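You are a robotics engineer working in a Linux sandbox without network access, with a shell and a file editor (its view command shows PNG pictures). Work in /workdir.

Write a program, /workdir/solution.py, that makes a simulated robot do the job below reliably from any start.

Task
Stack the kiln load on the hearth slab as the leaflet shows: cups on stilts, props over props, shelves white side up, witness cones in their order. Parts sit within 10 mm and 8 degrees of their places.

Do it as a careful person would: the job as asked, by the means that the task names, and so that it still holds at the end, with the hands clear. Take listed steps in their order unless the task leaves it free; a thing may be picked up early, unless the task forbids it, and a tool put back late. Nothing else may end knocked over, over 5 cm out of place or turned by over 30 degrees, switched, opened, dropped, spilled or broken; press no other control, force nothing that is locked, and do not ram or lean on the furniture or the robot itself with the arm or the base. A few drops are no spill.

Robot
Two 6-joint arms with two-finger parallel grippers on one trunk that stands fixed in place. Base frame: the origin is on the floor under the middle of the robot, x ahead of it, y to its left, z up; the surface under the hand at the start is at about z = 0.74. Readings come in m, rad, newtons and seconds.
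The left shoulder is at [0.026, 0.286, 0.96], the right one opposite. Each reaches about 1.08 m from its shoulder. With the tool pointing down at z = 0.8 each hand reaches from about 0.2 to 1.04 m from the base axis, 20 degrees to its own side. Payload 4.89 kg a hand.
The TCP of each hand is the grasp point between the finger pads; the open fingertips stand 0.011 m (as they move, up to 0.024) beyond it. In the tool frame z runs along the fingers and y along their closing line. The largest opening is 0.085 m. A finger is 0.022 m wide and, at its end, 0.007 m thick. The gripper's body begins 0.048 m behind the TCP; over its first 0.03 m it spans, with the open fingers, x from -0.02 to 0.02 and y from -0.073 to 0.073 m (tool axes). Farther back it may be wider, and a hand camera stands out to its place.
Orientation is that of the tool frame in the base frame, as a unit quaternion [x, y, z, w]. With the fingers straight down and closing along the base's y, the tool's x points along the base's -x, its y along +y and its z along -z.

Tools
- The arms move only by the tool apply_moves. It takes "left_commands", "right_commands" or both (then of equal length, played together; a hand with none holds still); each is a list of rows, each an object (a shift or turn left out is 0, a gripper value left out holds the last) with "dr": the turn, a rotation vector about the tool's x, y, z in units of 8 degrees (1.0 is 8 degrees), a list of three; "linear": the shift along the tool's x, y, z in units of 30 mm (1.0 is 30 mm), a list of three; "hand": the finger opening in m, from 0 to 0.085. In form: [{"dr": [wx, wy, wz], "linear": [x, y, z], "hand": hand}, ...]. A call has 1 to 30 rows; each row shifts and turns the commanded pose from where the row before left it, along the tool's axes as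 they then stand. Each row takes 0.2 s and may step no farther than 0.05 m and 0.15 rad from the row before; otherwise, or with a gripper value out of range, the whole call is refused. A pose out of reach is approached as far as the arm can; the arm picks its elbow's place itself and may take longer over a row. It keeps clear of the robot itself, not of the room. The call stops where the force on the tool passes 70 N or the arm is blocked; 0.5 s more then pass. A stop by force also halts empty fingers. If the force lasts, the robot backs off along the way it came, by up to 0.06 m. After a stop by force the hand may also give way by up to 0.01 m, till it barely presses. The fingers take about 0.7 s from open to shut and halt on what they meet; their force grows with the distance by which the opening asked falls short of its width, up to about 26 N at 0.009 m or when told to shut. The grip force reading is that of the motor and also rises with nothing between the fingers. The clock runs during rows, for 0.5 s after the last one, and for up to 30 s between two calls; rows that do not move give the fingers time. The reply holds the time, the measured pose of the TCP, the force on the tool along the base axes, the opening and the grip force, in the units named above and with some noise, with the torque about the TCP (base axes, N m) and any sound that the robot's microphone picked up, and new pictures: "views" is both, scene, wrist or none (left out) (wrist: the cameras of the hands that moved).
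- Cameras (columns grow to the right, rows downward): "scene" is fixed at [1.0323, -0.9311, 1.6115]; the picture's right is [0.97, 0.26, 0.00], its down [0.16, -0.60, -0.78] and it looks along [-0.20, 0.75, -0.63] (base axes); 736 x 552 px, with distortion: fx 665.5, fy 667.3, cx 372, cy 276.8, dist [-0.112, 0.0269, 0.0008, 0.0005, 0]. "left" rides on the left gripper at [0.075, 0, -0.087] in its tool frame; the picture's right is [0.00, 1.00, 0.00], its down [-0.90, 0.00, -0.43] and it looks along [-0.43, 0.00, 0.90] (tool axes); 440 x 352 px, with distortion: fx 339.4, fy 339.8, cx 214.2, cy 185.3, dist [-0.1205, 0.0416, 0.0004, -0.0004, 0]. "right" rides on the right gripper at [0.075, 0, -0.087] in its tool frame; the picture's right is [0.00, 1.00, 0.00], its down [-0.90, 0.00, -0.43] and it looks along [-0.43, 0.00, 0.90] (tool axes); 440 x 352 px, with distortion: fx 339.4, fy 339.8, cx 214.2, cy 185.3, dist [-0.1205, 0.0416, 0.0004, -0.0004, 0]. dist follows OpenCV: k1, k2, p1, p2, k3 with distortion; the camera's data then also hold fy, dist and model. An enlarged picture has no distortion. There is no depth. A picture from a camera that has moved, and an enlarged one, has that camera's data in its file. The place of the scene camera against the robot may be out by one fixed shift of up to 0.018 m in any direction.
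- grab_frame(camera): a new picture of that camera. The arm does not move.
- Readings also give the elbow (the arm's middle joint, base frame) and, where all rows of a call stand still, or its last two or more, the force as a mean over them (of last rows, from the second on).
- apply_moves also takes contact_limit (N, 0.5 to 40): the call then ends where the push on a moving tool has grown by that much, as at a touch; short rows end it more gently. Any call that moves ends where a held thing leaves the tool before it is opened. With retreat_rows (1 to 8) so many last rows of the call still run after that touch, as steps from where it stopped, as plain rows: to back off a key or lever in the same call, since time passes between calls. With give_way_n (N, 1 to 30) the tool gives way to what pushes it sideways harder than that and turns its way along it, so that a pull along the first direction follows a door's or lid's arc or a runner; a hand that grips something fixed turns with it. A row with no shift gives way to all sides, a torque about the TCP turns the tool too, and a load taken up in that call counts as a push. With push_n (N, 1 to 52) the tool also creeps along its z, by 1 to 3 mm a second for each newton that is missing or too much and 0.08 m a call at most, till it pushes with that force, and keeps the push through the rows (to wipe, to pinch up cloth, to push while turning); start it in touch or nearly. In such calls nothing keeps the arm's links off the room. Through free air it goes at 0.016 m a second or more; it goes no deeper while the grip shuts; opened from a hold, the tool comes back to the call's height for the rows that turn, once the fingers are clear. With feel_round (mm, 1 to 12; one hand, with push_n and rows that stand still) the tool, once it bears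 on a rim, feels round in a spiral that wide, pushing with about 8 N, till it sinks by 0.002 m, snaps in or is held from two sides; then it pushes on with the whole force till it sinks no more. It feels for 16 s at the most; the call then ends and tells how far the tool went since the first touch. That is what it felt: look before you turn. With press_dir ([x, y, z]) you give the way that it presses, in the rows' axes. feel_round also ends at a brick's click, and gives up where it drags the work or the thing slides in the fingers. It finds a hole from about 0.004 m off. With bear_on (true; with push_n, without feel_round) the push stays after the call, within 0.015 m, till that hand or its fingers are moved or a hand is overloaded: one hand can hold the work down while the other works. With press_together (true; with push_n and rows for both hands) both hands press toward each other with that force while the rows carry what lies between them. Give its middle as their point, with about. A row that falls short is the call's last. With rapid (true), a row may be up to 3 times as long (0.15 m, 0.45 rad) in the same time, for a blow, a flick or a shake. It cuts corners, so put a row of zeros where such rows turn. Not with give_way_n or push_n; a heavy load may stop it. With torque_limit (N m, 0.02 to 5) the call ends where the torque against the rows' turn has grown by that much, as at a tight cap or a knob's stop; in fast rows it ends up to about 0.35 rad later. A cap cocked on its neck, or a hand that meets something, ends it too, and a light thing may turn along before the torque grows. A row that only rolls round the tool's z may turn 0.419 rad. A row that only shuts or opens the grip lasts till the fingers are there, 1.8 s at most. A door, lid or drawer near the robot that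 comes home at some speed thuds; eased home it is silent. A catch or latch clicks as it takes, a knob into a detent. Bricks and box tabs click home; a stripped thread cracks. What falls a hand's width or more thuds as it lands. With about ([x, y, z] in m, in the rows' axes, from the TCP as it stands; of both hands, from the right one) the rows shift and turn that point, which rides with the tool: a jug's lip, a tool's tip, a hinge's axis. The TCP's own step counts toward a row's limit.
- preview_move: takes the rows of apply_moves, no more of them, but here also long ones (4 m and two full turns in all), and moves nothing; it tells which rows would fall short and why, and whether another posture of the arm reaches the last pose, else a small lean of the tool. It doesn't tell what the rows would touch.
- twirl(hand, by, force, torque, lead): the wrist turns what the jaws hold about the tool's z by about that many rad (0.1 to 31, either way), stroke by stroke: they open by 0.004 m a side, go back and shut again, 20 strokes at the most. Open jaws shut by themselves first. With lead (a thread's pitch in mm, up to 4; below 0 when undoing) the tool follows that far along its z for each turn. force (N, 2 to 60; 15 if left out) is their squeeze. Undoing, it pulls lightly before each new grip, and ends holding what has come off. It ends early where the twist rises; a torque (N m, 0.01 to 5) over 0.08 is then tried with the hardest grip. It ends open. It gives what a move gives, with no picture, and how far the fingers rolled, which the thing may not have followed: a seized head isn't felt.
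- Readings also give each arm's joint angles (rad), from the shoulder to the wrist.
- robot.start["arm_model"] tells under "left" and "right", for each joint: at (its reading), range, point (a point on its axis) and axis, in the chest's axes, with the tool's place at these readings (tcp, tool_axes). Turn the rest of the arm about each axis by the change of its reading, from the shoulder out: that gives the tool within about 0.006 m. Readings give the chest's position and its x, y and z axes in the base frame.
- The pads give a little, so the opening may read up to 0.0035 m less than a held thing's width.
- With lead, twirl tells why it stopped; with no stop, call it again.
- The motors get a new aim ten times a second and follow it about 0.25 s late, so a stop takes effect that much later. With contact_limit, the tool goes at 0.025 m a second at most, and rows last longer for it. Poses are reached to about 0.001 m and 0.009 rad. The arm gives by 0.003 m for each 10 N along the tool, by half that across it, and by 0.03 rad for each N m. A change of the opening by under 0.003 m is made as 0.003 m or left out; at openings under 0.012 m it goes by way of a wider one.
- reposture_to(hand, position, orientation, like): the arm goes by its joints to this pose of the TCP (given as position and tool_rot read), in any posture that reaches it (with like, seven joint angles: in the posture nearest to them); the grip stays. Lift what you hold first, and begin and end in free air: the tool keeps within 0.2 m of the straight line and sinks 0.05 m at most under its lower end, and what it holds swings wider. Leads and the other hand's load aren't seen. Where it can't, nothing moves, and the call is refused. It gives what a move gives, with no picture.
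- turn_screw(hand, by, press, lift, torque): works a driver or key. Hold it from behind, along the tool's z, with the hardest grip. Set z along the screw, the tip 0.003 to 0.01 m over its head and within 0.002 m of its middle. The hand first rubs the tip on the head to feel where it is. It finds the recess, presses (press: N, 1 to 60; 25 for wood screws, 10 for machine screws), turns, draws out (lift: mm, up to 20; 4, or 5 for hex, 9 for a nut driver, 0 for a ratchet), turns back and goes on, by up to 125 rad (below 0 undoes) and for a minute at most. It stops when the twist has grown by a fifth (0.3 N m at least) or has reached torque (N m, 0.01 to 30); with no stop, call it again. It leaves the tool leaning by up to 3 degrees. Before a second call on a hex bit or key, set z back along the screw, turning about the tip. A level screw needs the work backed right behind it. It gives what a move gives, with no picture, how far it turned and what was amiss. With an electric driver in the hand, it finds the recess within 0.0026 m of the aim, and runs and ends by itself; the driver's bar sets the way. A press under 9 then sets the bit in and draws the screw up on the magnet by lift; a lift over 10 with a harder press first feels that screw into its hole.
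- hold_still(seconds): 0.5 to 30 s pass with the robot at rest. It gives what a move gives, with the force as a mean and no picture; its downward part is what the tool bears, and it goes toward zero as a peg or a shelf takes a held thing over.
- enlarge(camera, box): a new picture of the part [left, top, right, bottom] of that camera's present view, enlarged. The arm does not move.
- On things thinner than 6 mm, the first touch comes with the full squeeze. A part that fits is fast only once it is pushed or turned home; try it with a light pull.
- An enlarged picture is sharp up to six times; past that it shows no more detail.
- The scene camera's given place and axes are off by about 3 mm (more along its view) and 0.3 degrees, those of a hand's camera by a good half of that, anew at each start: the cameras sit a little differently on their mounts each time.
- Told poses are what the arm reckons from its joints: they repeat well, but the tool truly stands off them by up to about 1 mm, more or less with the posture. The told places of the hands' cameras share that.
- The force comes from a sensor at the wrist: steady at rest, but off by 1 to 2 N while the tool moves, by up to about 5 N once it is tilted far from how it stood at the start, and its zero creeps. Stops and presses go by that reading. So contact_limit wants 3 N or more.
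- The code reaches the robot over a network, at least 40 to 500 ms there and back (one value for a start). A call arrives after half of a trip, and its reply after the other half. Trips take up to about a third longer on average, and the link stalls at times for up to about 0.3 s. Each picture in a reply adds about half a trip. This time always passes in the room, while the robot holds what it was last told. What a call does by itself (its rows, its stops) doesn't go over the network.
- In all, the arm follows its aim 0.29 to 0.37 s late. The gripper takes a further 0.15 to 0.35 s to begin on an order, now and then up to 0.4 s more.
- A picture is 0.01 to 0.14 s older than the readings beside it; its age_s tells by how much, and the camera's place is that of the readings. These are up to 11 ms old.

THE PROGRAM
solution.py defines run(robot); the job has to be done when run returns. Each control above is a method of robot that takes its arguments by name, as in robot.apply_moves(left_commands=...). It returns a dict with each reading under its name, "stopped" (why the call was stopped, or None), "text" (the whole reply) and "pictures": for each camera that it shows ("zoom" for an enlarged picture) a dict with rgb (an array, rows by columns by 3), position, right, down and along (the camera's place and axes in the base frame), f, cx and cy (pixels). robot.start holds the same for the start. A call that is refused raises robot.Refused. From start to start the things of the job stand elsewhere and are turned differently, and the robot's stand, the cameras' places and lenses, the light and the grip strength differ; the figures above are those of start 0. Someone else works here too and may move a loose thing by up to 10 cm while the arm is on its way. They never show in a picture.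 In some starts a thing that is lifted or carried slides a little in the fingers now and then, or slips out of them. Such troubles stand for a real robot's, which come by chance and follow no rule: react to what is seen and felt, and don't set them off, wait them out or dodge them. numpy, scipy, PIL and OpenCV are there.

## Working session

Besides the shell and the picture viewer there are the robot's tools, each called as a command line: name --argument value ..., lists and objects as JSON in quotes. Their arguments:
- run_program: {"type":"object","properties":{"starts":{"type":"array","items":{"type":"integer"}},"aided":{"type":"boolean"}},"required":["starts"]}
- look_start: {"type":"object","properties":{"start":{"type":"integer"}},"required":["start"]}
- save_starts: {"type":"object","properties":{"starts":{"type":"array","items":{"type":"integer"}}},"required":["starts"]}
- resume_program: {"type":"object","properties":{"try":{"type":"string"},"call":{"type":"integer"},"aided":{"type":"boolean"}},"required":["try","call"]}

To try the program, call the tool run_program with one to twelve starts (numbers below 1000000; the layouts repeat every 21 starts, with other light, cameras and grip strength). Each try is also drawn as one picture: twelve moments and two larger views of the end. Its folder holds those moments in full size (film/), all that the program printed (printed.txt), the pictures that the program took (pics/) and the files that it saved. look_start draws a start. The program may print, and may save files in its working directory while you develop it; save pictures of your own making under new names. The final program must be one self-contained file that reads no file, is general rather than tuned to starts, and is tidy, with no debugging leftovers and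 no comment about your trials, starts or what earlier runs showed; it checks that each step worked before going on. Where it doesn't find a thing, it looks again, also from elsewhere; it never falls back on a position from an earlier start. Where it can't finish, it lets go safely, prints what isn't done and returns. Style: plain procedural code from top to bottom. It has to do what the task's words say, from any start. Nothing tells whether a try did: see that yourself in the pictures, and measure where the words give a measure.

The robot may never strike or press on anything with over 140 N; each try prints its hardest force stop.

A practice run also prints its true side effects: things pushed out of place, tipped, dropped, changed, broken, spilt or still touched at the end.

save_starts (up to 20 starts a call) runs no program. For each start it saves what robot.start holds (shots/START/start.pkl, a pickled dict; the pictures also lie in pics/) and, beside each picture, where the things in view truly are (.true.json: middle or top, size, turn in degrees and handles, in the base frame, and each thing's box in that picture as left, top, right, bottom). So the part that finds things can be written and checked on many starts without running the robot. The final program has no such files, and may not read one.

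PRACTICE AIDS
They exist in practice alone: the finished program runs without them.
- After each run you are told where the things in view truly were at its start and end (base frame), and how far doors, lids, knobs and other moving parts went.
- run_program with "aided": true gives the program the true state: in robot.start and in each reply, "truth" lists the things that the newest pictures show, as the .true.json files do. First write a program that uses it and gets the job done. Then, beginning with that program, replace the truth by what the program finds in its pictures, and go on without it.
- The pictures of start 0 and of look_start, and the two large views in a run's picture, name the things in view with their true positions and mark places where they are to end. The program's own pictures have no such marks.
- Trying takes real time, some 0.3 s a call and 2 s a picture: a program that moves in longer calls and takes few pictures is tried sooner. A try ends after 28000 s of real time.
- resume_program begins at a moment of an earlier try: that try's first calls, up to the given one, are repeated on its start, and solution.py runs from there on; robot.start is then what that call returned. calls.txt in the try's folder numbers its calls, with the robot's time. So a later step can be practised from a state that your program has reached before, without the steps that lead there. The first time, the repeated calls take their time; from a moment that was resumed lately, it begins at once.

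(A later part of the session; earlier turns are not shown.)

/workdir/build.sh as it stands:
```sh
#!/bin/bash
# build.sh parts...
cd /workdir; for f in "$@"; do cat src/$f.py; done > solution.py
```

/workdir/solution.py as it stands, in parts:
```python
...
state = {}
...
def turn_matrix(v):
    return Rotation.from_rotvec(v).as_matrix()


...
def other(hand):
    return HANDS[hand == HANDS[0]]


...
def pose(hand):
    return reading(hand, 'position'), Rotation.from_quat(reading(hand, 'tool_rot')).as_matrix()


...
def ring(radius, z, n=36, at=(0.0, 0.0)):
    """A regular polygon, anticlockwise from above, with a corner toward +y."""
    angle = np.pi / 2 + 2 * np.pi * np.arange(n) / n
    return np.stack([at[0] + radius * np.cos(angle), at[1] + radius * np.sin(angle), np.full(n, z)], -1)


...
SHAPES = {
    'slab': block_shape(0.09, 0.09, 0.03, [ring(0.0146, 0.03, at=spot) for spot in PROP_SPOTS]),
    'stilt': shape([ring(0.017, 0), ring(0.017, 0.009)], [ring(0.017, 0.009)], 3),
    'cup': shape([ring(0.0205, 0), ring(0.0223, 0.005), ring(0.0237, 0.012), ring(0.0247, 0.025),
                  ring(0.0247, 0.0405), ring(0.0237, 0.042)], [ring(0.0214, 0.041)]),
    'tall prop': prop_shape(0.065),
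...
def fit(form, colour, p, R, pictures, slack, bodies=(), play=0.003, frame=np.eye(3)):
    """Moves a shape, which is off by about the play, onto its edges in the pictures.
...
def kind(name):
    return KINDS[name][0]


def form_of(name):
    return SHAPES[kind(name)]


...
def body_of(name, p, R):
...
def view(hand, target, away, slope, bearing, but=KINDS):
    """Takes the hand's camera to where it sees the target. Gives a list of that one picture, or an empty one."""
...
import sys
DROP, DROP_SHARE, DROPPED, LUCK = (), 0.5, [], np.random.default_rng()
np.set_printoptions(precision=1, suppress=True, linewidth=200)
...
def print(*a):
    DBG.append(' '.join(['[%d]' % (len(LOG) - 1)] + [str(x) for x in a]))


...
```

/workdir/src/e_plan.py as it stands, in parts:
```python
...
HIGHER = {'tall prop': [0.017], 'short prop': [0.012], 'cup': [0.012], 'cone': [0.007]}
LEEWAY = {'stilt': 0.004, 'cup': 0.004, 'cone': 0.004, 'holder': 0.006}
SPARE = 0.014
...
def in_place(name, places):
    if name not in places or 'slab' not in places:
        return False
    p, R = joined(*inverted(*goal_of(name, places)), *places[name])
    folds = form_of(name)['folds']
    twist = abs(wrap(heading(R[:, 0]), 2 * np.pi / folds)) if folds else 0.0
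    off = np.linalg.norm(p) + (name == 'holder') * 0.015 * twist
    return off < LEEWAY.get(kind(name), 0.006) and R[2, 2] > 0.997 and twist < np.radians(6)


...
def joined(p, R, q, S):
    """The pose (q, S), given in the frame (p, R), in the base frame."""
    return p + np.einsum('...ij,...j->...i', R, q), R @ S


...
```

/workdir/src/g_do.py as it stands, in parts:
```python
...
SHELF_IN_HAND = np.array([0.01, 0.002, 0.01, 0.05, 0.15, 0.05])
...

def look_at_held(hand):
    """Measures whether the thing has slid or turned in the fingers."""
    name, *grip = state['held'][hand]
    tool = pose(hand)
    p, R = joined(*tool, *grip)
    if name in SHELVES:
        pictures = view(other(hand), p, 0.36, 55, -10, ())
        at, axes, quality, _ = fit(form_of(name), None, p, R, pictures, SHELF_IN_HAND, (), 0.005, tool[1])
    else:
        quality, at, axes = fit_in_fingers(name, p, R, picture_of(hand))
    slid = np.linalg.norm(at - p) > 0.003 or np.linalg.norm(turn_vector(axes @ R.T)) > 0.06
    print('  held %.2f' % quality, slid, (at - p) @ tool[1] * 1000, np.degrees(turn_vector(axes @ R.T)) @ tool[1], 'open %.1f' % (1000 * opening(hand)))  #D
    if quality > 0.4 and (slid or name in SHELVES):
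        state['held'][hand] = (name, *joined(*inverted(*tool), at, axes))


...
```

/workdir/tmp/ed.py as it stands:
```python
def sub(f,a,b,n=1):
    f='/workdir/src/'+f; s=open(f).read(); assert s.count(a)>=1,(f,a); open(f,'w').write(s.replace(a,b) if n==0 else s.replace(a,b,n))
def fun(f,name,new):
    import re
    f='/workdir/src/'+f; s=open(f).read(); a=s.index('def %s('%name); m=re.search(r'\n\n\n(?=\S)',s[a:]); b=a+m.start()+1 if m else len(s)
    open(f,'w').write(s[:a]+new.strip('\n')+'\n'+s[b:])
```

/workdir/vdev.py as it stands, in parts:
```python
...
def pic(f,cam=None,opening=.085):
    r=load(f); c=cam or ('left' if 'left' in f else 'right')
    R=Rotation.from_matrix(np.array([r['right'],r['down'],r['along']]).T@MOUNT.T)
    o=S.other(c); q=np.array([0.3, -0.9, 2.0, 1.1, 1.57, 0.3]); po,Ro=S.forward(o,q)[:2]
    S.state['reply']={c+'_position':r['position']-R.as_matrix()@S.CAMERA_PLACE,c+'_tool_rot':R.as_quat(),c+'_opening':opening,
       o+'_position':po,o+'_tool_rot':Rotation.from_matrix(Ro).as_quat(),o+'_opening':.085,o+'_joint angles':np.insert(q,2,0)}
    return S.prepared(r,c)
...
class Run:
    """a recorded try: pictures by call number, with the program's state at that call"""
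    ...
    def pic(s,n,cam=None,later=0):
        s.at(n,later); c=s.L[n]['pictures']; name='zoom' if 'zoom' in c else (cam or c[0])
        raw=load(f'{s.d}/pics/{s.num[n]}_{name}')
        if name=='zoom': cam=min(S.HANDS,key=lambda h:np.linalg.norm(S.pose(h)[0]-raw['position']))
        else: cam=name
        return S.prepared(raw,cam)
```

View /workdir/tmp/o.png

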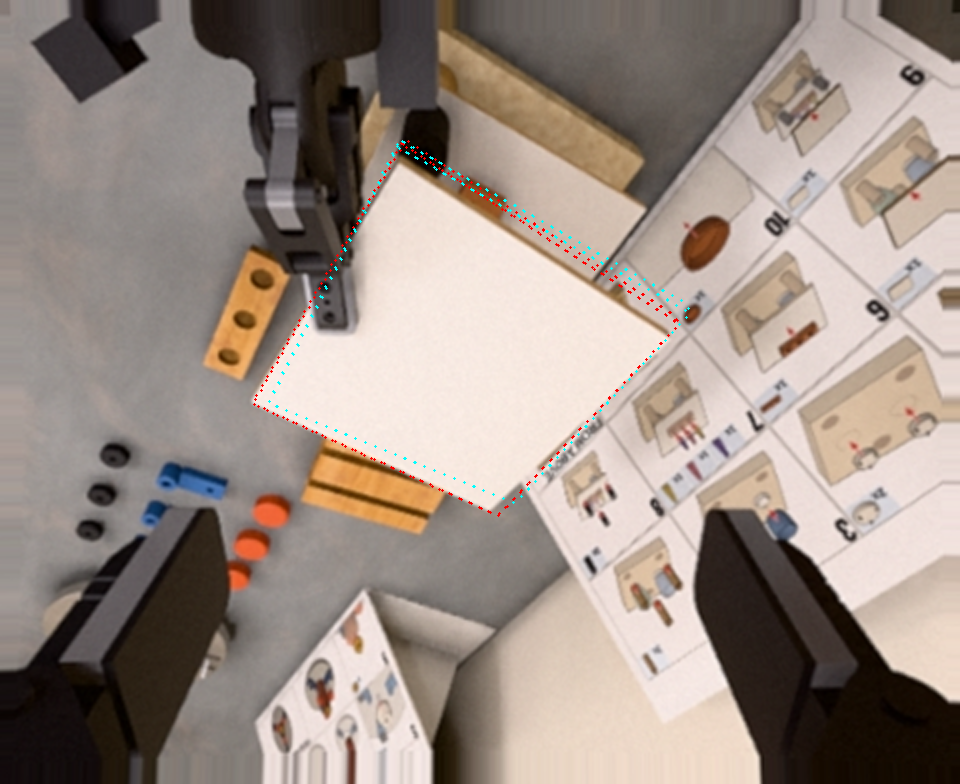

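```bash
cd /workdir && python3 - <<'E'
exec(open('tmp/ed.py').read())
sub('g_do.py',"""        pictures = view(other(hand), p, 0.36, 55, -10, ())
        at, axes, quality, _ = fit(form_of(name), None, p, R, pictures, SHELF_IN_HAND, (), 0.005, tool[1])
""","""        quality, at, axes = fit_held_shelf(p, R, tool, view(other(hand), p, 0.36, 55, -10, ()))
""")
sub('g_do.py','''def look_at_held(''','''def fit_held_shelf(p, R, tool, pictures):
    """The fit of a held shelf that should have this pose, but may have slid or swung between the fingers."""
    best = (0.0, p, R)
    for swing, slide in product((0.0, -0.1, 0.1), [np.zeros(3), *ring(0.008, 0, 6), *ring(0.016, 0, 12)]):
        turn = turn_matrix(swing * R[:, 2])
        at, axes, quality, _ = fit(SHAPES['shelf'], None, tool[0] + turn @ (p - tool[0]) + R @ slide, turn @ R,
                                   pictures, SHELF_IN_HAND, (), 0.005, tool[1])
        best = max(best, (quality, at, axes), key=lambda option: option[0])
        if quality > 0.75:
            break
    return best


def look_at_held(''')
sub('e_plan.py',"LEEWAY = {'stilt': 0.004, 'cup': 0.004, 'cone': 0.004, 'holder': 0.006}","LEEWAY = {'shelf': 0.006, 'holder': 0.006, 'dish': 0.006}")
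sub('e_plan.py',"LEEWAY.get(kind(name), 0.006)","LEEWAY.get(kind(name), 0.004)")
E
./mk.sh z_dev; python3 - <<'E'
from vdev import *
import time
np.set_printoptions(precision=1,suppress=True,linewidth=200)
r=Run('043_start149')
P=r.pic(289); name,*grip=S.state['held']['right']; p,R=S.joined(*S.pose('right'),*grip)
t=time.time(); q,a,b=S.fit_held_shelf(p,R,S.pose('right'),[P]); print(q,S.body_of(name,a,b)['centre']*1000,time.time()-t)
E
sed -i "s/^DROP, DROP_SHARE, DROPPED, LUCK = (), 0.5/DROP, DROP_SHARE, DROPPED, LUCK = ('stilt','prop'), 0.3/" solution.py
```

```text
0.8291923106930073 [812.7  17.  951.3] 0.052094221115112305
```

run_program --starts '[147,148,150,152,154,155,158,161,165,166,167,174]' --aided true

```text
start 147: the program ran to its end; ended at 782 s after 281 calls; force stops 0; side effects: none; picture: runs/044_start147/film.png
truly, at the start (base frame, m): hearth slab middle [0.806, 0.039, 0.755], turned -46.0 degrees; tall kiln prop middle [0.677, 0.266, 0.772], turned 133.0 degrees; short kiln prop middle [0.731, 0.203, 0.765], turned 157.0 degrees; tall kiln prop middle [0.745, 0.379, 0.772], turned 122.0 degrees; short kiln prop middle [0.671, 0.178, 0.765], turned 41.0 degrees; tall kiln prop middle [0.566, 0.27, 0.772], turned 167.0 degrees; short kiln prop middle [0.673, -0.029, 0.765], turned 67.0 degrees; kiln stilt middle [0.627, 0.126, 0.746], turned -160.0 degrees; chalky espresso cup middle [0.648, 0.346, 0.761], turned 104.0 degrees; kiln stilt middle [0.539, 0.092, 0.746], turned 114.0 degrees; chalky espresso cup middle [0.744, -0.095, 0.761], turned -66.0 degrees; kiln shelf middle [0.994, -0.11, 0.826], turned 135.0 degrees; kiln shelf middle [1.028, -0.144, 0.826], turned 135.0 degrees; cone holder middle [0.572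, -0.092, 0.746], turned 107.0 degrees; witness cone middle [0.936, -0.315, 0.76], turned 172.0 degrees; witness cone middle [0.832, -0.219, 0.76], turned -96.0 degrees
truly, at the end (base frame, m): hearth slab middle [0.806, 0.039, 0.755], turned -46.0 degrees; short kiln prop middle [0.721, 0.041, 0.869], turned 156.0 degrees; tall kiln prop middle [0.721, 0.041, 0.802], turned 130.0 degrees; short kiln prop middle [0.804, -0.046, 0.869], turned 40.0 degrees; tall kiln prop middle [0.804, -0.047, 0.802], turned 167.0 degrees; kiln stilt middle [0.84, 0.012, 0.776], turned -165.0 degrees; chalky espresso cup middle [0.839, 0.014, 0.804], turned 15.0 degrees; kiln shelf middle [0.806, 0.039, 0.839], turned -136.0 degrees; kiln shelf middle [0.806, 0.04, 0.898], turned -136.0 degrees; cone holder middle [0.796, 0.031, 0.85], turned -45.0 degrees; witness cone middle [0.796, 0.029, 0.868], turned -165.0 degrees; witness cone middle [0.813, 0.013, 0.868], turned 74.0 degrees; terracotta salt dish middle [0.799, 0.031, 0.914], turned -61.0 degrees
[280] The load is stacked.

start 148: the program ran to its end; ended at 907 s after 293 calls; force stops 0; side effects: none; picture: runs/044_start148/film.png
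truly, at the start (base frame, m): hearth slab middle [0.808, 0.07, 0.755], turned -44.0 degrees; tall kiln prop middle [0.558, -0.005, 0.772], turned -55.0 degrees; short kiln prop middle [0.755, 0.333, 0.765], turned -37.0 degrees; tall kiln prop middle [0.705, 0.229, 0.772], turned -94.0 degrees; short kiln prop middle [0.674, 0.111, 0.765], turned 48.0 degrees; tall kiln prop middle [0.554, 0.085, 0.772], turned 84.0 degrees; short kiln prop middle [0.475, 0.166, 0.765], turned -167.0 degrees; kiln stilt middle [0.525, 0.203, 0.746], turned 1.0 degrees; chalky espresso cup middle [0.581, -0.083, 0.761], turned -105.0 degrees; kiln stilt middle [0.655, 0.17, 0.746], turned -57.0 degrees; chalky espresso cup middle [0.674, 0.322, 0.761], turned -97.0 degrees; kiln shelf middle [1.001, -0.109, 0.826], turned 135.0 degrees; kiln shelf middle [1.036, -0.141, 0.826], turned 135.0 degrees; cone holder middle [0.753, -0.08, 0.746], turned -81.0 degrees; witness cone middle [0.742, -0.249, 0.76], turned -102.0 degrees; witness cone middle [0.872, -0.107, 0.76], turned -25.0 degrees
truly, at the end (base frame, m): hearth slab middle [0.808, 0.07, 0.755], turned -44.0 degrees; short kiln prop middle [0.809, -0.016, 0.869], turned -32.0 degrees; tall kiln prop middle [0.81, -0.016, 0.802], turned -91.0 degrees; short kiln prop middle [0.722, 0.067, 0.869], turned 49.0 degrees; tall kiln prop middle [0.723, 0.066, 0.802], turned 79.0 degrees; kiln stilt middle [0.843, 0.045, 0.776], turned -45.0 degrees; chalky espresso cup middle [0.843, 0.044, 0.804], turned -98.0 degrees; kiln shelf middle [0.809, 0.07, 0.839], turned -133.0 degrees; kiln shelf middle [0.808, 0.07, 0.898], turned -133.0 degrees; cone holder middle [0.801, 0.059, 0.85], turned -42.0 degrees; witness cone middle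 [0.803, 0.057, 0.868], turned -162.0 degrees; witness cone middle [0.82, 0.042, 0.868], turned 79.0 degrees; terracotta salt dish middle [0.802, 0.063, 0.914], turned -44.0 degrees
[51] Trouble: the fingers missed the second stilt
[54] Trouble: the second stilt is not where it was
[292] The load is stacked.

start 150: the program ran to its end; ended at 984 s after 332 calls; force stops 0; side effects: none; picture: runs/044_start150/film.png
truly, at the start (base frame, m): hearth slab middle [0.778, 0.062, 0.755], turned -50.0 degrees; tall kiln prop middle [0.772, -0.18, 0.772], turned -128.0 degrees; short kiln prop middle [0.738, 0.236, 0.765], turned -29.0 degrees; tall kiln prop middle [0.531, 0.185, 0.772], turned 127.0 degrees; short kiln prop middle [0.552, -0.038, 0.765], turned -147.0 degrees; tall kiln prop middle [0.662, 0.297, 0.772], turned -83.0 degrees; short kiln prop middle [0.632, 0.197, 0.765], turned -107.0 degrees; kiln stilt middle [0.747, 0.337, 0.746], turned 34.0 degrees; chalky espresso cup middle [0.572, 0.046, 0.761], turned 17.0 degrees; kiln stilt middle [0.45, 0.062, 0.746], turned 84.0 degrees; chalky espresso cup middle [0.567, 0.245, 0.761], turned -97.0 degrees; kiln shelf middle [0.999, -0.139, 0.826], turned 0.0 degrees; kiln shelf middle [1.025, -0.18, 0.826], turned 0.0 degrees; cone holder middle [0.682, -0.103, 0.746], turned -120.0 degrees; witness cone middle [0.878, -0.068, 0.76], turned 161.0 degrees; witness cone middle [0.93, -0.039, 0.76], turned -172.0 degrees
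truly, at the end (base frame, m): hearth slab middle [0.778, 0.062, 0.755], turned -50.0 degrees; tall kiln prop middle [0.771, -0.022, 0.802], turned -125.0 degrees; short kiln prop middle [0.771, -0.022, 0.869], turned -32.0 degrees; tall kiln prop middle [0.692, 0.069, 0.802], turned -79.0 degrees; short kiln prop middle [0.695, 0.068, 0.869], turned -94.0 degrees; kiln stilt middle [0.811, 0.034, 0.776], turned 71.0 degrees; chalky espresso cup middle [0.81, 0.036, 0.804], turned -103.0 degrees; kiln shelf middle [0.778, 0.062, 0.839], turned -139.0 degrees; kiln shelf middle [0.777, 0.064, 0.898], turned -139.0 degrees; cone holder middle [0.767, 0.055, 0.85], turned -49.0 degrees; witness cone middle [0.765, 0.056, 0.868], turned 71.0 degrees; witness cone middle [0.786, 0.037, 0.868], turned -49.0 degrees; terracotta salt dish middle [0.769, 0.057, 0.914], turned -124.0 degrees
[60] Trouble: the blue cup has moved
[163] Trouble: a move was stopped: stopped in row 6 (right hand): the held thing left the tool; the commanded 
[331] The load is stacked.

start 152: the program ran to its end; ended at 966 s after 329 calls; force stops 0; side effects: none; picture: runs/044_start152/film.png
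truly, at the start (base frame, m): hearth slab middle [0.816, 0.066, 0.755], turned -43.0 degrees; tall kiln prop middle [0.503, 0.031, 0.772], turned -40.0 degrees; short kiln prop middle [0.592, 0.139, 0.765], turned -169.0 degrees; tall kiln prop middle [0.666, 0.313, 0.772], turned -6.0 degrees; short kiln prop middle [0.615, -0.105, 0.765], turned 133.0 degrees; tall kiln prop middle [0.752, 0.417, 0.772], turned 179.0 degrees; short kiln prop middle [0.581, -0.035, 0.765], turned -143.0 degrees; kiln stilt middle [0.658, 0.03, 0.746], turned 87.0 degrees; chalky espresso cup middle [0.578, 0.318, 0.761], turned 36.0 degrees; kiln stilt middle [0.679, 0.174, 0.746], turned 111.0 degrees; chalky espresso cup middle [0.553, 0.207, 0.761], turned -58.0 degrees; kiln shelf middle [0.992, -0.116, 0.826], turned 135.0 degrees; kiln shelf middle [1.027, -0.148, 0.826], turned 135.0 degrees; cone holder middle [0.725, -0.094, 0.746], turned -74.0 degrees; witness cone middle [0.821, -0.219, 0.76], turned -172.0 degrees; witness cone middle [1.033, -0.263, 0.76], turned -162.0 degrees
truly, at the end (base frame, m): hearth slab middle [0.816, 0.066, 0.755], turned -43.0 degrees; tall kiln prop middle [0.731, 0.064, 0.802], turned -53.0 degrees; short kiln prop middle [0.819, -0.019, 0.869], turned -178.0 degrees; tall kiln prop middle [0.819, -0.019, 0.802], turned -8.0 degrees; short kiln prop middle [0.731, 0.062, 0.869], turned -141.0 degrees; chalky espresso cup middle [0.788, 0.1, 0.804], turned 36.0 degrees; kiln stilt middle [0.789, 0.1, 0.776], turned -164.0 degrees; kiln shelf middle [0.815, 0.066, 0.839], turned -133.0 degrees; kiln shelf middle [0.815, 0.067, 0.898], turned -132.0 degrees; cone holder middle [0.808, 0.058, 0.85], turned -43.0 degrees; witness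 cone middle [0.789, 0.074, 0.868], turned -163.0 degrees; witness cone middle [0.806, 0.058, 0.868], turned 77.0 degrees; witness cone middle [0.826, 0.041, 0.868], turned 78.0 degrees; terracotta salt dish middle [0.809, 0.057, 0.914], turned 115.0 degrees
[328] The load is stacked.

start 154: the program ran to its end; ended at 981 s after 344 calls; force stops 0; side effects: none; picture: runs/044_start154/film.png
truly, at the start (base frame, m): hearth slab middle [0.806, 0.028, 0.755], turned -45.0 degrees; tall kiln prop middle [0.695, 0.103, 0.772], turned -145.0 degrees; short kiln prop middle [0.723, -0.079, 0.765], turned -160.0 degrees; tall kiln prop middle [0.52, 0.138, 0.772], turned 48.0 degrees; short kiln prop middle [0.624, 0.024, 0.765], turned -161.0 degrees; tall kiln prop middle [0.636, 0.257, 0.772], turned 30.0 degrees; short kiln prop middle [0.767, 0.186, 0.765], turned -90.0 degrees; kiln stilt middle [0.591, 0.087, 0.746], turned 65.0 degrees; chalky espresso cup middle [0.59, 0.188, 0.761], turned 118.0 degrees; kiln stilt middle [0.712, 0.384, 0.746], turned 121.0 degrees; chalky espresso cup middle [0.636, -0.076, 0.761], turned -38.0 degrees; kiln shelf middle [1.002, -0.125, 0.826], turned 135.0 degrees; kiln shelf middle [1.033, -0.161, 0.826], turned 135.0 degrees; cone holder middle [0.672, -0.152, 0.746], turned -136.0 degrees; witness cone middle [0.949, -0.248, 0.76], turned 109.0 degrees; witness cone middle [0.728, 0.161, 0.76], turned 89.0 degrees
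truly, at the end (base frame, m): hearth slab middle [0.806, 0.028, 0.755], turned -45.0 degrees; tall kiln prop middle [0.806, -0.056, 0.802], turned -142.0 degrees; short kiln prop middle [0.807, -0.058, 0.869], turned -145.0 degrees; tall kiln prop middle [0.723, 0.03, 0.802], turned 62.0 degrees; tall kiln prop middle [0.849, 0.07, 0.802], turned 85.0 degrees; short kiln prop middle [0.721, 0.026, 0.869], turned -94.0 degrees; kiln stilt middle [0.842, 0.003, 0.776], turned 71.0 degrees; chalky espresso cup middle [0.842, 0.002, 0.804], turned -72.0 degrees; kiln shelf middle [0.807, 0.029, 0.839], turned -135.0 degrees; kiln shelf middle [0.805, 0.03, 0.898], turned -135.0 degrees; cone holder middle [0.8, 0.016, 0.85], turned -44.0 degrees; witness cone middle [0.778, 0.036, 0.868], turned 76.0 degrees; witness cone middle [0.8, 0.014, 0.868], turned -164.0 degrees; witness cone middle [0.821, 0.0, 0.868], turned -44.0 degrees; terracotta salt dish middle [0.799, 0.02, 0.914], turned -141.0 degrees
[343] The load is stacked.

start 155: the program ran to its end; ended at 855 s after 301 calls; force stops 0; side effects: none; picture: runs/044_start155/film.png
truly, at the start (base frame, m): hearth slab middle [0.815, 0.066, 0.755], turned -43.0 degrees; tall kiln prop middle [0.695, -0.019, 0.772], turned -31.0 degrees; short kiln prop middle [0.685, 0.213, 0.765], turned 16.0 degrees; tall kiln prop middle [0.641, 0.184, 0.772], turned -143.0 degrees; short kiln prop middle [0.609, 0.266, 0.765], turned 43.0 degrees; tall kiln prop middle [0.575, 0.137, 0.772], turned 61.0 degrees; short kiln prop middle [0.709, 0.289, 0.765], turned 82.0 degrees; kiln stilt middle [0.484, 0.009, 0.746], turned -141.0 degrees; chalky espresso cup middle [0.631, 0.078,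 0.761], turned 132.0 degrees; kiln stilt middle [0.749, 0.372, 0.746], turned -68.0 degrees; chalky espresso cup middle [0.559, 0.044, 0.761], turned 23.0 degrees; kiln shelf middle [1.024, -0.115, 0.826], turned 135.0 degrees; kiln shelf middle [1.058, -0.148, 0.826], turned 135.0 degrees; cone holder middle [0.589, -0.063, 0.746], turned -128.0 degrees; witness cone middle [0.902, -0.046, 0.76], turned -109.0 degrees; witness cone middle [0.777, -0.177, 0.76], turned -137.0 degrees
truly, at the end (base frame, m): hearth slab middle [0.815, 0.066, 0.755], turned -43.0 degrees; tall kiln prop middle [0.819, -0.018, 0.802], turned -32.0 degrees; short kiln prop middle [0.818, -0.018, 0.869], turned 9.0 degrees; tall kiln prop middle [0.731, 0.062, 0.802], turned 80.0 degrees; short kiln prop middle [0.73, 0.062, 0.869], turned 83.0 degrees; kiln stilt middle [0.852, 0.042, 0.776], turned -43.0 degrees; chalky espresso cup middle [0.852, 0.04, 0.804], turned 42.0 degrees; kiln shelf middle [0.816, 0.066, 0.839], turned -133.0 degrees; kiln shelf middle [0.815, 0.065, 0.898], turned -132.0 degrees; cone holder middle [0.808, 0.056, 0.85], turned -42.0 degrees; witness cone middle [0.81, 0.059, 0.868], turned -42.0 degrees; witness cone middle [0.83, 0.04, 0.868], turned -40.0 degrees; terracotta salt dish middle [0.807, 0.058, 0.914], turned -5.0 degrees
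[55] Trouble: a move was stopped: stopped in row 8 (right hand): the held thing left the tool; the commanded p
[76] Trouble: a move was stopped: stopped in row 6 (right hand): the held thing left the tool; the commanded p
[300] The load is stacked.

start 158: the program ran to its end; ended at 882 s after 303 calls; force stops 0; side effects: none; picture: runs/044_start158/film.png
truly, at the start (base frame, m): hearth slab middle [0.82, 0.041, 0.755], turned -44.0 degrees; tall kiln prop middle [0.749, 0.187, 0.772], turned 94.0 degrees; short kiln prop middle [0.651, 0.085, 0.765], turned 141.0 degrees; tall kiln prop middle [0.959, -0.03, 0.772], turned 12.0 degrees; short kiln prop middle [0.519, 0.069, 0.765], turned -23.0 degrees; tall kiln prop middle [0.616, 0.193, 0.772], turned 121.0 degrees; short kiln prop middle [0.558, -0.092, 0.765], turned 164.0 degrees; kiln stilt middle [0.425, 0.06, 0.746], turned -68.0 degrees; chalky espresso cup middle [0.717, -0.186, 0.761], turned -113.0 degrees; kiln stilt middle [0.722, 0.3, 0.746], turned 180.0 degrees; chalky espresso cup middle [0.688, 0.382, 0.761], turned 89.0 degrees; kiln shelf middle [0.99, -0.146, 0.826], turned 135.0 degrees; kiln shelf middle [1.027, -0.176, 0.826], turned 135.0 degrees; cone holder middle [0.626, -0.016, 0.746], turned -37.0 degrees; witness cone middle [0.67, -0.074, 0.76], turned -82.0 degrees; witness cone middle [0.876, -0.299, 0.76], turned -102.0 degrees
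truly, at the end (base frame, m): hearth slab middle [0.82, 0.041, 0.755], turned -44.0 degrees; tall kiln prop middle [0.735, 0.038, 0.802], turned 92.0 degrees; short kiln prop middle [0.822, -0.044, 0.869], turned 141.0 degrees; short kiln prop middle [0.736, 0.038, 0.869], turned 57.0 degrees; tall kiln prop middle [0.822, -0.045, 0.802], turned 133.0 degrees; chalky espresso cup middle [0.793, 0.078, 0.804], turned -110.0 degrees; kiln shelf middle [0.82, 0.041, 0.839], turned -133.0 degrees; kiln shelf middle [0.82, 0.041, 0.898], turned -134.0 degrees; cone holder middle [0.814, 0.03, 0.85], turned -43.0 degrees; witness cone middle [0.811, 0.031, 0.868], turned 78.0 degrees; witness cone middle [0.834, 0.01, 0.868], turned -161.0 degrees; terracotta salt dish middle [0.812, 0.032, 0.914], turned 47.0 degrees
[302] The load is stacked.

start 161: the program ran to its end; ended at 1020 s after 334 calls; force stops 0; side effects: none; picture: runs/044_start161/film.png
truly, at the start (base frame, m): hearth slab middle [0.806, 0.028, 0.755], turned -45.0 degrees; tall kiln prop middle [0.667, -0.028, 0.772], turned -44.0 degrees; short kiln prop middle [0.748, 0.305, 0.765], turned 108.0 degrees; tall kiln prop middle [0.7, 0.238, 0.772], turned -103.0 degrees; short kiln prop middle [0.481, 0.144, 0.765], turned -165.0 degrees; tall kiln prop middle [0.508, 0.185, 0.772], turned -43.0 degrees; short kiln prop middle [0.68, 0.177, 0.765], turned 148.0 degrees; kiln stilt middle [0.654, -0.113, 0.746], turned 68.0 degrees; chalky espresso cup middle [0.614, 0.193, 0.761], turned -143.0 degrees; kiln stilt middle [0.579, -0.078, 0.746], turned 135.0 degrees; chalky espresso cup middle [0.635, 0.11, 0.761], turned 43.0 degrees; kiln shelf middle [1.006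, -0.155, 0.826], turned 135.0 degrees; kiln shelf middle [1.037, -0.192, 0.826], turned 135.0 degrees; cone holder middle [0.725, -0.092, 0.746], turned -54.0 degrees; witness cone middle [0.62, -0.153, 0.76], turned -129.0 degrees; witness cone middle [0.674, -0.163, 0.76], turned 15.0 degrees
truly, at the end (base frame, m): hearth slab middle [0.806, 0.028, 0.755], turned -45.0 degrees; short kiln prop middle [0.807, -0.055, 0.869], turned 50.0 degrees; tall kiln prop middle [0.807, -0.056, 0.802], turned -114.0 degrees; short kiln prop middle [0.722, 0.029, 0.869], turned -142.0 degrees; tall kiln prop middle [0.722, 0.029, 0.802], turned -47.0 degrees; kiln stilt middle [0.841, 0.004, 0.776], turned 75.0 degrees; chalky espresso cup middle [0.841, 0.005, 0.804], turned 26.0 degrees; kiln shelf middle [0.805, 0.029, 0.839], turned -135.0 degrees; kiln shelf middle [0.805, 0.029, 0.898], turned -135.0 degrees; cone holder middle [0.8, 0.021, 0.85], turned -44.0 degrees; witness cone middle [0.801, 0.019, 0.868], turned -164.0 degrees; witness cone middle [0.82, 0.0, 0.868], turned -164.0 degrees; terracotta salt dish middle [0.798, 0.022, 0.914], turned -30.0 degrees
[37] Trouble: the second stilt has moved
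[333] The load is stacked.

start 165: the program ran to its end; ended at 883 s after 285 calls; force stops 0; side effects: none; picture: runs/044_start165/film.png
truly, at the start (base frame, m): hearth slab middle [0.848, -0.005, 0.755], turned -36.0 degrees; tall kiln prop middle [0.713, 0.177, 0.772], turned 155.0 degrees; short kiln prop middle [0.775, -0.125, 0.765], turned 138.0 degrees; tall kiln prop middle [0.759, 0.152, 0.772], turned 101.0 degrees; short kiln prop middle [0.804, 0.32, 0.765], turned 143.0 degrees; tall kiln prop middle [0.74, 0.083, 0.772], turned 117.0 degrees; short kiln prop middle [0.624, 0.015, 0.765], turned 160.0 degrees; kiln stilt middle [0.584, -0.061, 0.746], turned -137.0 degrees; chalky espresso cup middle [0.684, 0.309, 0.761], turned -24.0 degrees; kiln stilt middle [0.47, 0.129, 0.746], turned 140.0 degrees; chalky espresso cup middle [0.616, 0.205, 0.761], turned -152.0 degrees; kiln shelf middle [1.051, -0.164, 0.826], turned 135.0 degrees; kiln shelf middle [1.093, -0.189, 0.826], turned 135.0 degrees; cone holder middle [0.816, -0.26, 0.746], turned -28.0 degrees; witness cone middle [0.782, -0.192, 0.76], turned 85.0 degrees; witness cone middle [0.686, -0.144, 0.76], turned 135.0 degrees
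truly, at the end (base frame, m): hearth slab middle [0.848, -0.005, 0.755], turned -36.0 degrees; tall kiln prop middle [0.765, -0.017, 0.802], turned 132.0 degrees; short kiln prop middle [0.861, -0.088, 0.869], turned 154.0 degrees; tall kiln prop middle [0.861, -0.09, 0.802], turned 114.0 degrees; short kiln prop middle [0.764, -0.02, 0.869], turned 166.0 degrees; kiln stilt middle [0.887, -0.024, 0.776], turned -157.0 degrees; chalky espresso cup middle [0.888, -0.024, 0.804], turned -152.0 degrees; kiln shelf middle [0.848, -0.004, 0.839], turned -126.0 degrees; kiln shelf middle [0.847, -0.004, 0.898], turned -125.0 degrees; cone holder middle [0.84, -0.014, 0.85], turned -36.0 degrees; witness cone middle [0.842, -0.012, 0.868], turned -36.0 degrees; witness cone middle [0.863, -0.032, 0.868], turned -156.0 degrees; terracotta salt dish middle [0.842, -0.012, 0.914], turned 13.0 degrees
[284] The load is stacked.

start 166: the program ran to its end; ended at 1044 s after 357 calls; force stops 0; side effects: none; picture: runs/044_start166/film.png
truly, at the start (base frame, m): hearth slab middle [0.812, 0.043, 0.755], turned -41.0 degrees; tall kiln prop middle [0.603, 0.268, 0.772], turned 61.0 degrees; short kiln prop middle [0.665, -0.173, 0.765], turned 110.0 degrees; tall kiln prop middle [0.619, 0.013, 0.772], turned 48.0 degrees; short kiln prop middle [0.679, 0.236, 0.765], turned 98.0 degrees; tall kiln prop middle [0.669, 0.114, 0.772], turned -153.0 degrees; short kiln prop middle [0.838, 0.375, 0.765], turned 94.0 degrees; kiln stilt middle [0.73, 0.157, 0.746], turned 52.0 degrees; chalky espresso cup middle [0.599, 0.154, 0.761], turned -16.0 degrees; kiln stilt middle [0.506, 0.058, 0.746], turned -30.0 degrees; chalky espresso cup middle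 [0.499, 0.196, 0.761], turned -106.0 degrees; kiln shelf middle [1.004, -0.131, 0.826], turned 135.0 degrees; kiln shelf middle [1.038, -0.165, 0.826], turned 135.0 degrees; cone holder middle [0.779, -0.207, 0.746], turned 108.0 degrees; witness cone middle [0.706, -0.1, 0.76], turned 143.0 degrees; witness cone middle [0.566, 0.011, 0.76], turned -136.0 degrees
truly, at the end (base frame, m): hearth slab middle [0.812, 0.043, 0.755], turned -41.0 degrees; tall kiln prop middle [0.727, 0.035, 0.802], turned 59.0 degrees; short kiln prop middle [0.727, 0.036, 0.869], turned 115.0 degrees; tall kiln prop middle [0.82, -0.041, 0.802], turned -169.0 degrees; short kiln prop middle [0.82, -0.041, 0.869], turned 125.0 degrees; kiln stilt middle [0.85, 0.021, 0.776], turned 80.0 degrees; chalky espresso cup middle [0.851, 0.021, 0.804], turned -58.0 degrees; kiln shelf middle [0.812, 0.043, 0.839], turned -131.0 degrees; kiln shelf middle [0.811, 0.044, 0.898], turned -130.0 degrees; cone holder middle [0.806, 0.036, 0.85], turned -41.0 degrees; witness cone middle [0.804, 0.037, 0.868], turned 79.0 degrees; witness cone middle [0.827, 0.019, 0.868], turned -41.0 degrees; terracotta salt dish middle [0.806, 0.034, 0.914], turned 35.0 degrees
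[356] The load is stacked.

start 167: the program ran to its end; ended at 485 s after 100 calls; force stops 0; side effects: none; picture: runs/044_start167/film.png
truly, at the start (base frame, m): hearth slab middle [0.804, 0.035, 0.755], turned -38.0 degrees; tall kiln prop middle [0.697, 0.235, 0.772], turned -61.0 degrees; short kiln prop middle [0.508, 0.185, 0.765], turned 135.0 degrees; tall kiln prop middle [0.745, 0.192, 0.772], turned 130.0 degrees; short kiln prop middle [0.658, -0.014, 0.765], turned 160.0 degrees; tall kiln prop middle [0.764, 0.389, 0.772], turned -29.0 degrees; short kiln prop middle [0.609, 0.347, 0.765], turned 75.0 degrees; kiln stilt middle [0.493, 0.087, 0.746], turned -2.0 degrees; chalky espresso cup middle [0.526, -0.009, 0.761], turned 94.0 degrees; kiln stilt middle [0.584, 0.075, 0.746], turned 73.0 degrees; chalky espresso cup middle [0.683, -0.119, 0.761], turned -87.0 degrees; kiln shelf middle [1.02, -0.111, 0.826], turned 135.0 degrees; kiln shelf middle [1.056, -0.143, 0.826], turned 135.0 degrees; cone holder middle [0.583, 0.225, 0.746], turned 75.0 degrees; witness cone middle [0.811, -0.239, 0.76], turned 51.0 degrees; witness cone middle [0.599, -0.102, 0.76], turned -4.0 degrees
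truly, at the end (base frame, m): hearth slab middle [0.804, 0.035, 0.755], turned -38.0 degrees; tall kiln prop middle [0.697, 0.235, 0.772], turned -61.0 degrees; short kiln prop middle [0.508, 0.185, 0.765], turned 135.0 degrees; tall kiln prop middle [0.745, 0.192, 0.772], turned 130.0 degrees; short kiln prop middle [0.658, -0.014, 0.765], turned 160.0 degrees; short kiln prop middle [0.609, 0.347, 0.765], turned 75.0 degrees; kiln stilt middle [0.772, 0.068, 0.776], turned 82.0 degrees; chalky espresso cup middle [0.771, 0.066, 0.804], turned 87.0 degrees; kiln stilt middle [0.841, 0.015, 0.776], turned 81.0 degrees; chalky espresso cup middle [0.841, 0.014, 0.804], turned -134.0 degrees; kiln shelf middle [1.02, -0.111, 0.826], turned 135.0 degrees; kiln shelf middle [1.056, -0.143, 0.826], turned 135.0 degrees; cone holder middle [0.583, 0.225, 0.746], turned 75.0 degrees; witness cone middle [0.811, -0.239, 0.76], turned 51.0 degrees; witness cone middle [0.599, -0.102, 0.76], turned -4.0 degrees; witness cone middle [0.672, 0.112, 0.76], turned 67.0 degrees
[80] Trouble: no hand can get at the first tall prop
[83] Trouble: no hand can get at the first tall prop
[86] Trouble: no hand can get at the first tall prop
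[89] Trouble: no hand can get at the first tall prop
[99] Not done: first tall prop, second tall prop, third tall prop, first shelf, holder, yellow cone, pink cone, purple cone, first short prop, second short prop, third short prop, second shelf, dish

start 174: the program ran to its end; ended at 2031 s after 522 calls; force stops 0; side effects: none; picture: runs/044_start174/film.png
truly, at the start (base frame, m): hearth slab middle [0.78, 0.003, 0.755], turned -43.0 degrees; tall kiln prop middle [0.626, 0.163, 0.772], turned -13.0 degrees; short kiln prop middle [0.651, 0.114, 0.765], turned 136.0 degrees; tall kiln prop middle [0.686, 0.346, 0.772], turned -56.0 degrees; short kiln prop middle [0.516, -0.085, 0.765], turned 43.0 degrees; tall kiln prop middle [0.741, 0.142, 0.772], turned 57.0 degrees; short kiln prop middle [0.675, 0.219, 0.765], turned -75.0 degrees; kiln stilt middle [0.532, -0.004, 0.746], turned 175.0 degrees; chalky espresso cup middle [0.566, 0.107, 0.761], turned 38.0 degrees; kiln stilt middle [0.569, 0.253, 0.746], turned -167.0 degrees; chalky espresso cup middle [0.52, 0.178, 0.761], turned -71.0 degrees; kiln shelf middle [1.017, -0.109, 0.826], turned 135.0 degrees; kiln shelf middle [1.047, -0.147, 0.826], turned 135.0 degrees; cone holder middle [0.771, -0.209, 0.746], turned -112.0 degrees; witness cone middle [0.891, -0.121, 0.76], turned -68.0 degrees; witness cone middle [1.079, -0.209, 0.76], turned 57.0 degrees
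truly, at the end (base frame, m): hearth slab middle [0.78, 0.003, 0.755], turned -43.0 degrees; short kiln prop middle [0.756, -0.039, 0.856], turned -104.0 degrees; tall kiln prop middle [0.788, -0.072, 0.802], turned 49.0 degrees; short kiln prop middle [0.822, 0.048, 0.869], turned 39.0 degrees; tall kiln prop middle [0.694, -0.001, 0.802], turned 96.0 degrees; short kiln prop middle [0.698, 0.0, 0.869], turned -53.0 degrees; kiln stilt middle [0.816, -0.021, 0.776], turned 75.0 degrees; chalky espresso cup middle [0.752, 0.038, 0.804], turned 41.0 degrees; kiln stilt middle [0.753, 0.038, 0.776], turned -162.0 degrees; chalky espresso cup middle [0.817, -0.022, 0.804], turned -73.0 degrees; kiln shelf middle [0.779, 0.006, 0.839], turned -132.0 degrees; kiln shelf middle [0.734, -0.15, 0.763], turned 144.0 degrees; cone holder middle [0.774, -0.002, 0.85], turned -40.0 degrees; witness cone middle [0.755, 0.018, 0.868], turned -40.0 degrees; witness cone middle [0.775, 0.0, 0.868], turned -40.0 degrees; witness cone middle [0.796, -0.017, 0.868], turned -41.0 degrees
[267] Trouble: the second short prop is not where it was
[313] Trouble: a move was stopped: stopped in row 17 (right hand): the held thing left the tool; the commanded
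[336] Trouble: the second shelf was not found
[359] Trouble: the second shelf was not found
[521] Not done: purple cone, third short prop, second shelf, dish
```

```bash
cd /workdir && ls && wc -l src/*.py && cat mk.sh && ls runs 2>/dev/null | tail -30
```

```text
base0.py
build.sh
calib.py
dev.py
ev.py
ev2.py
fake.py
hold.py
kin.py
mk.sh
mont.py
pics
res.sh
runs
shots
solution.py
src
start0
tmp
vdev.py
   319 src/a_arm.py
   419 src/b_sight.py
    69 src/c_world.py
   295 src/d_find.py
   321 src/e_plan.py
   213 src/f_look.py
   401 src/g_do.py
    66 src/z_base.py
    75 src/z_dev.py
    39 src/z_survey_test.py
    37 src/z_t.py
    40 src/z_t2.py
    27 src/z_t3.py
    28 src/z_t4.py
    48 src/z_top.py
  2397 total
#!/bin/bash
cd /workdir; ./build.sh a_arm b_sight c_world d_find e_plan f_look g_do "$@"; python3 -c "import solution"
042_start132
042_start133
042_start134
042_start144
042_start145
042_start146
043_start135
043_start136
043_start137
043_start138
043_start139
043_start140
043_start141
043_start142
043_start143
043_start149
043_start151
043_start153
044_start147
044_start148
044_start150
044_start152
044_start154
044_start155
044_start158
044_start161
044_start165
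044_start166
044_start167
044_start174
```

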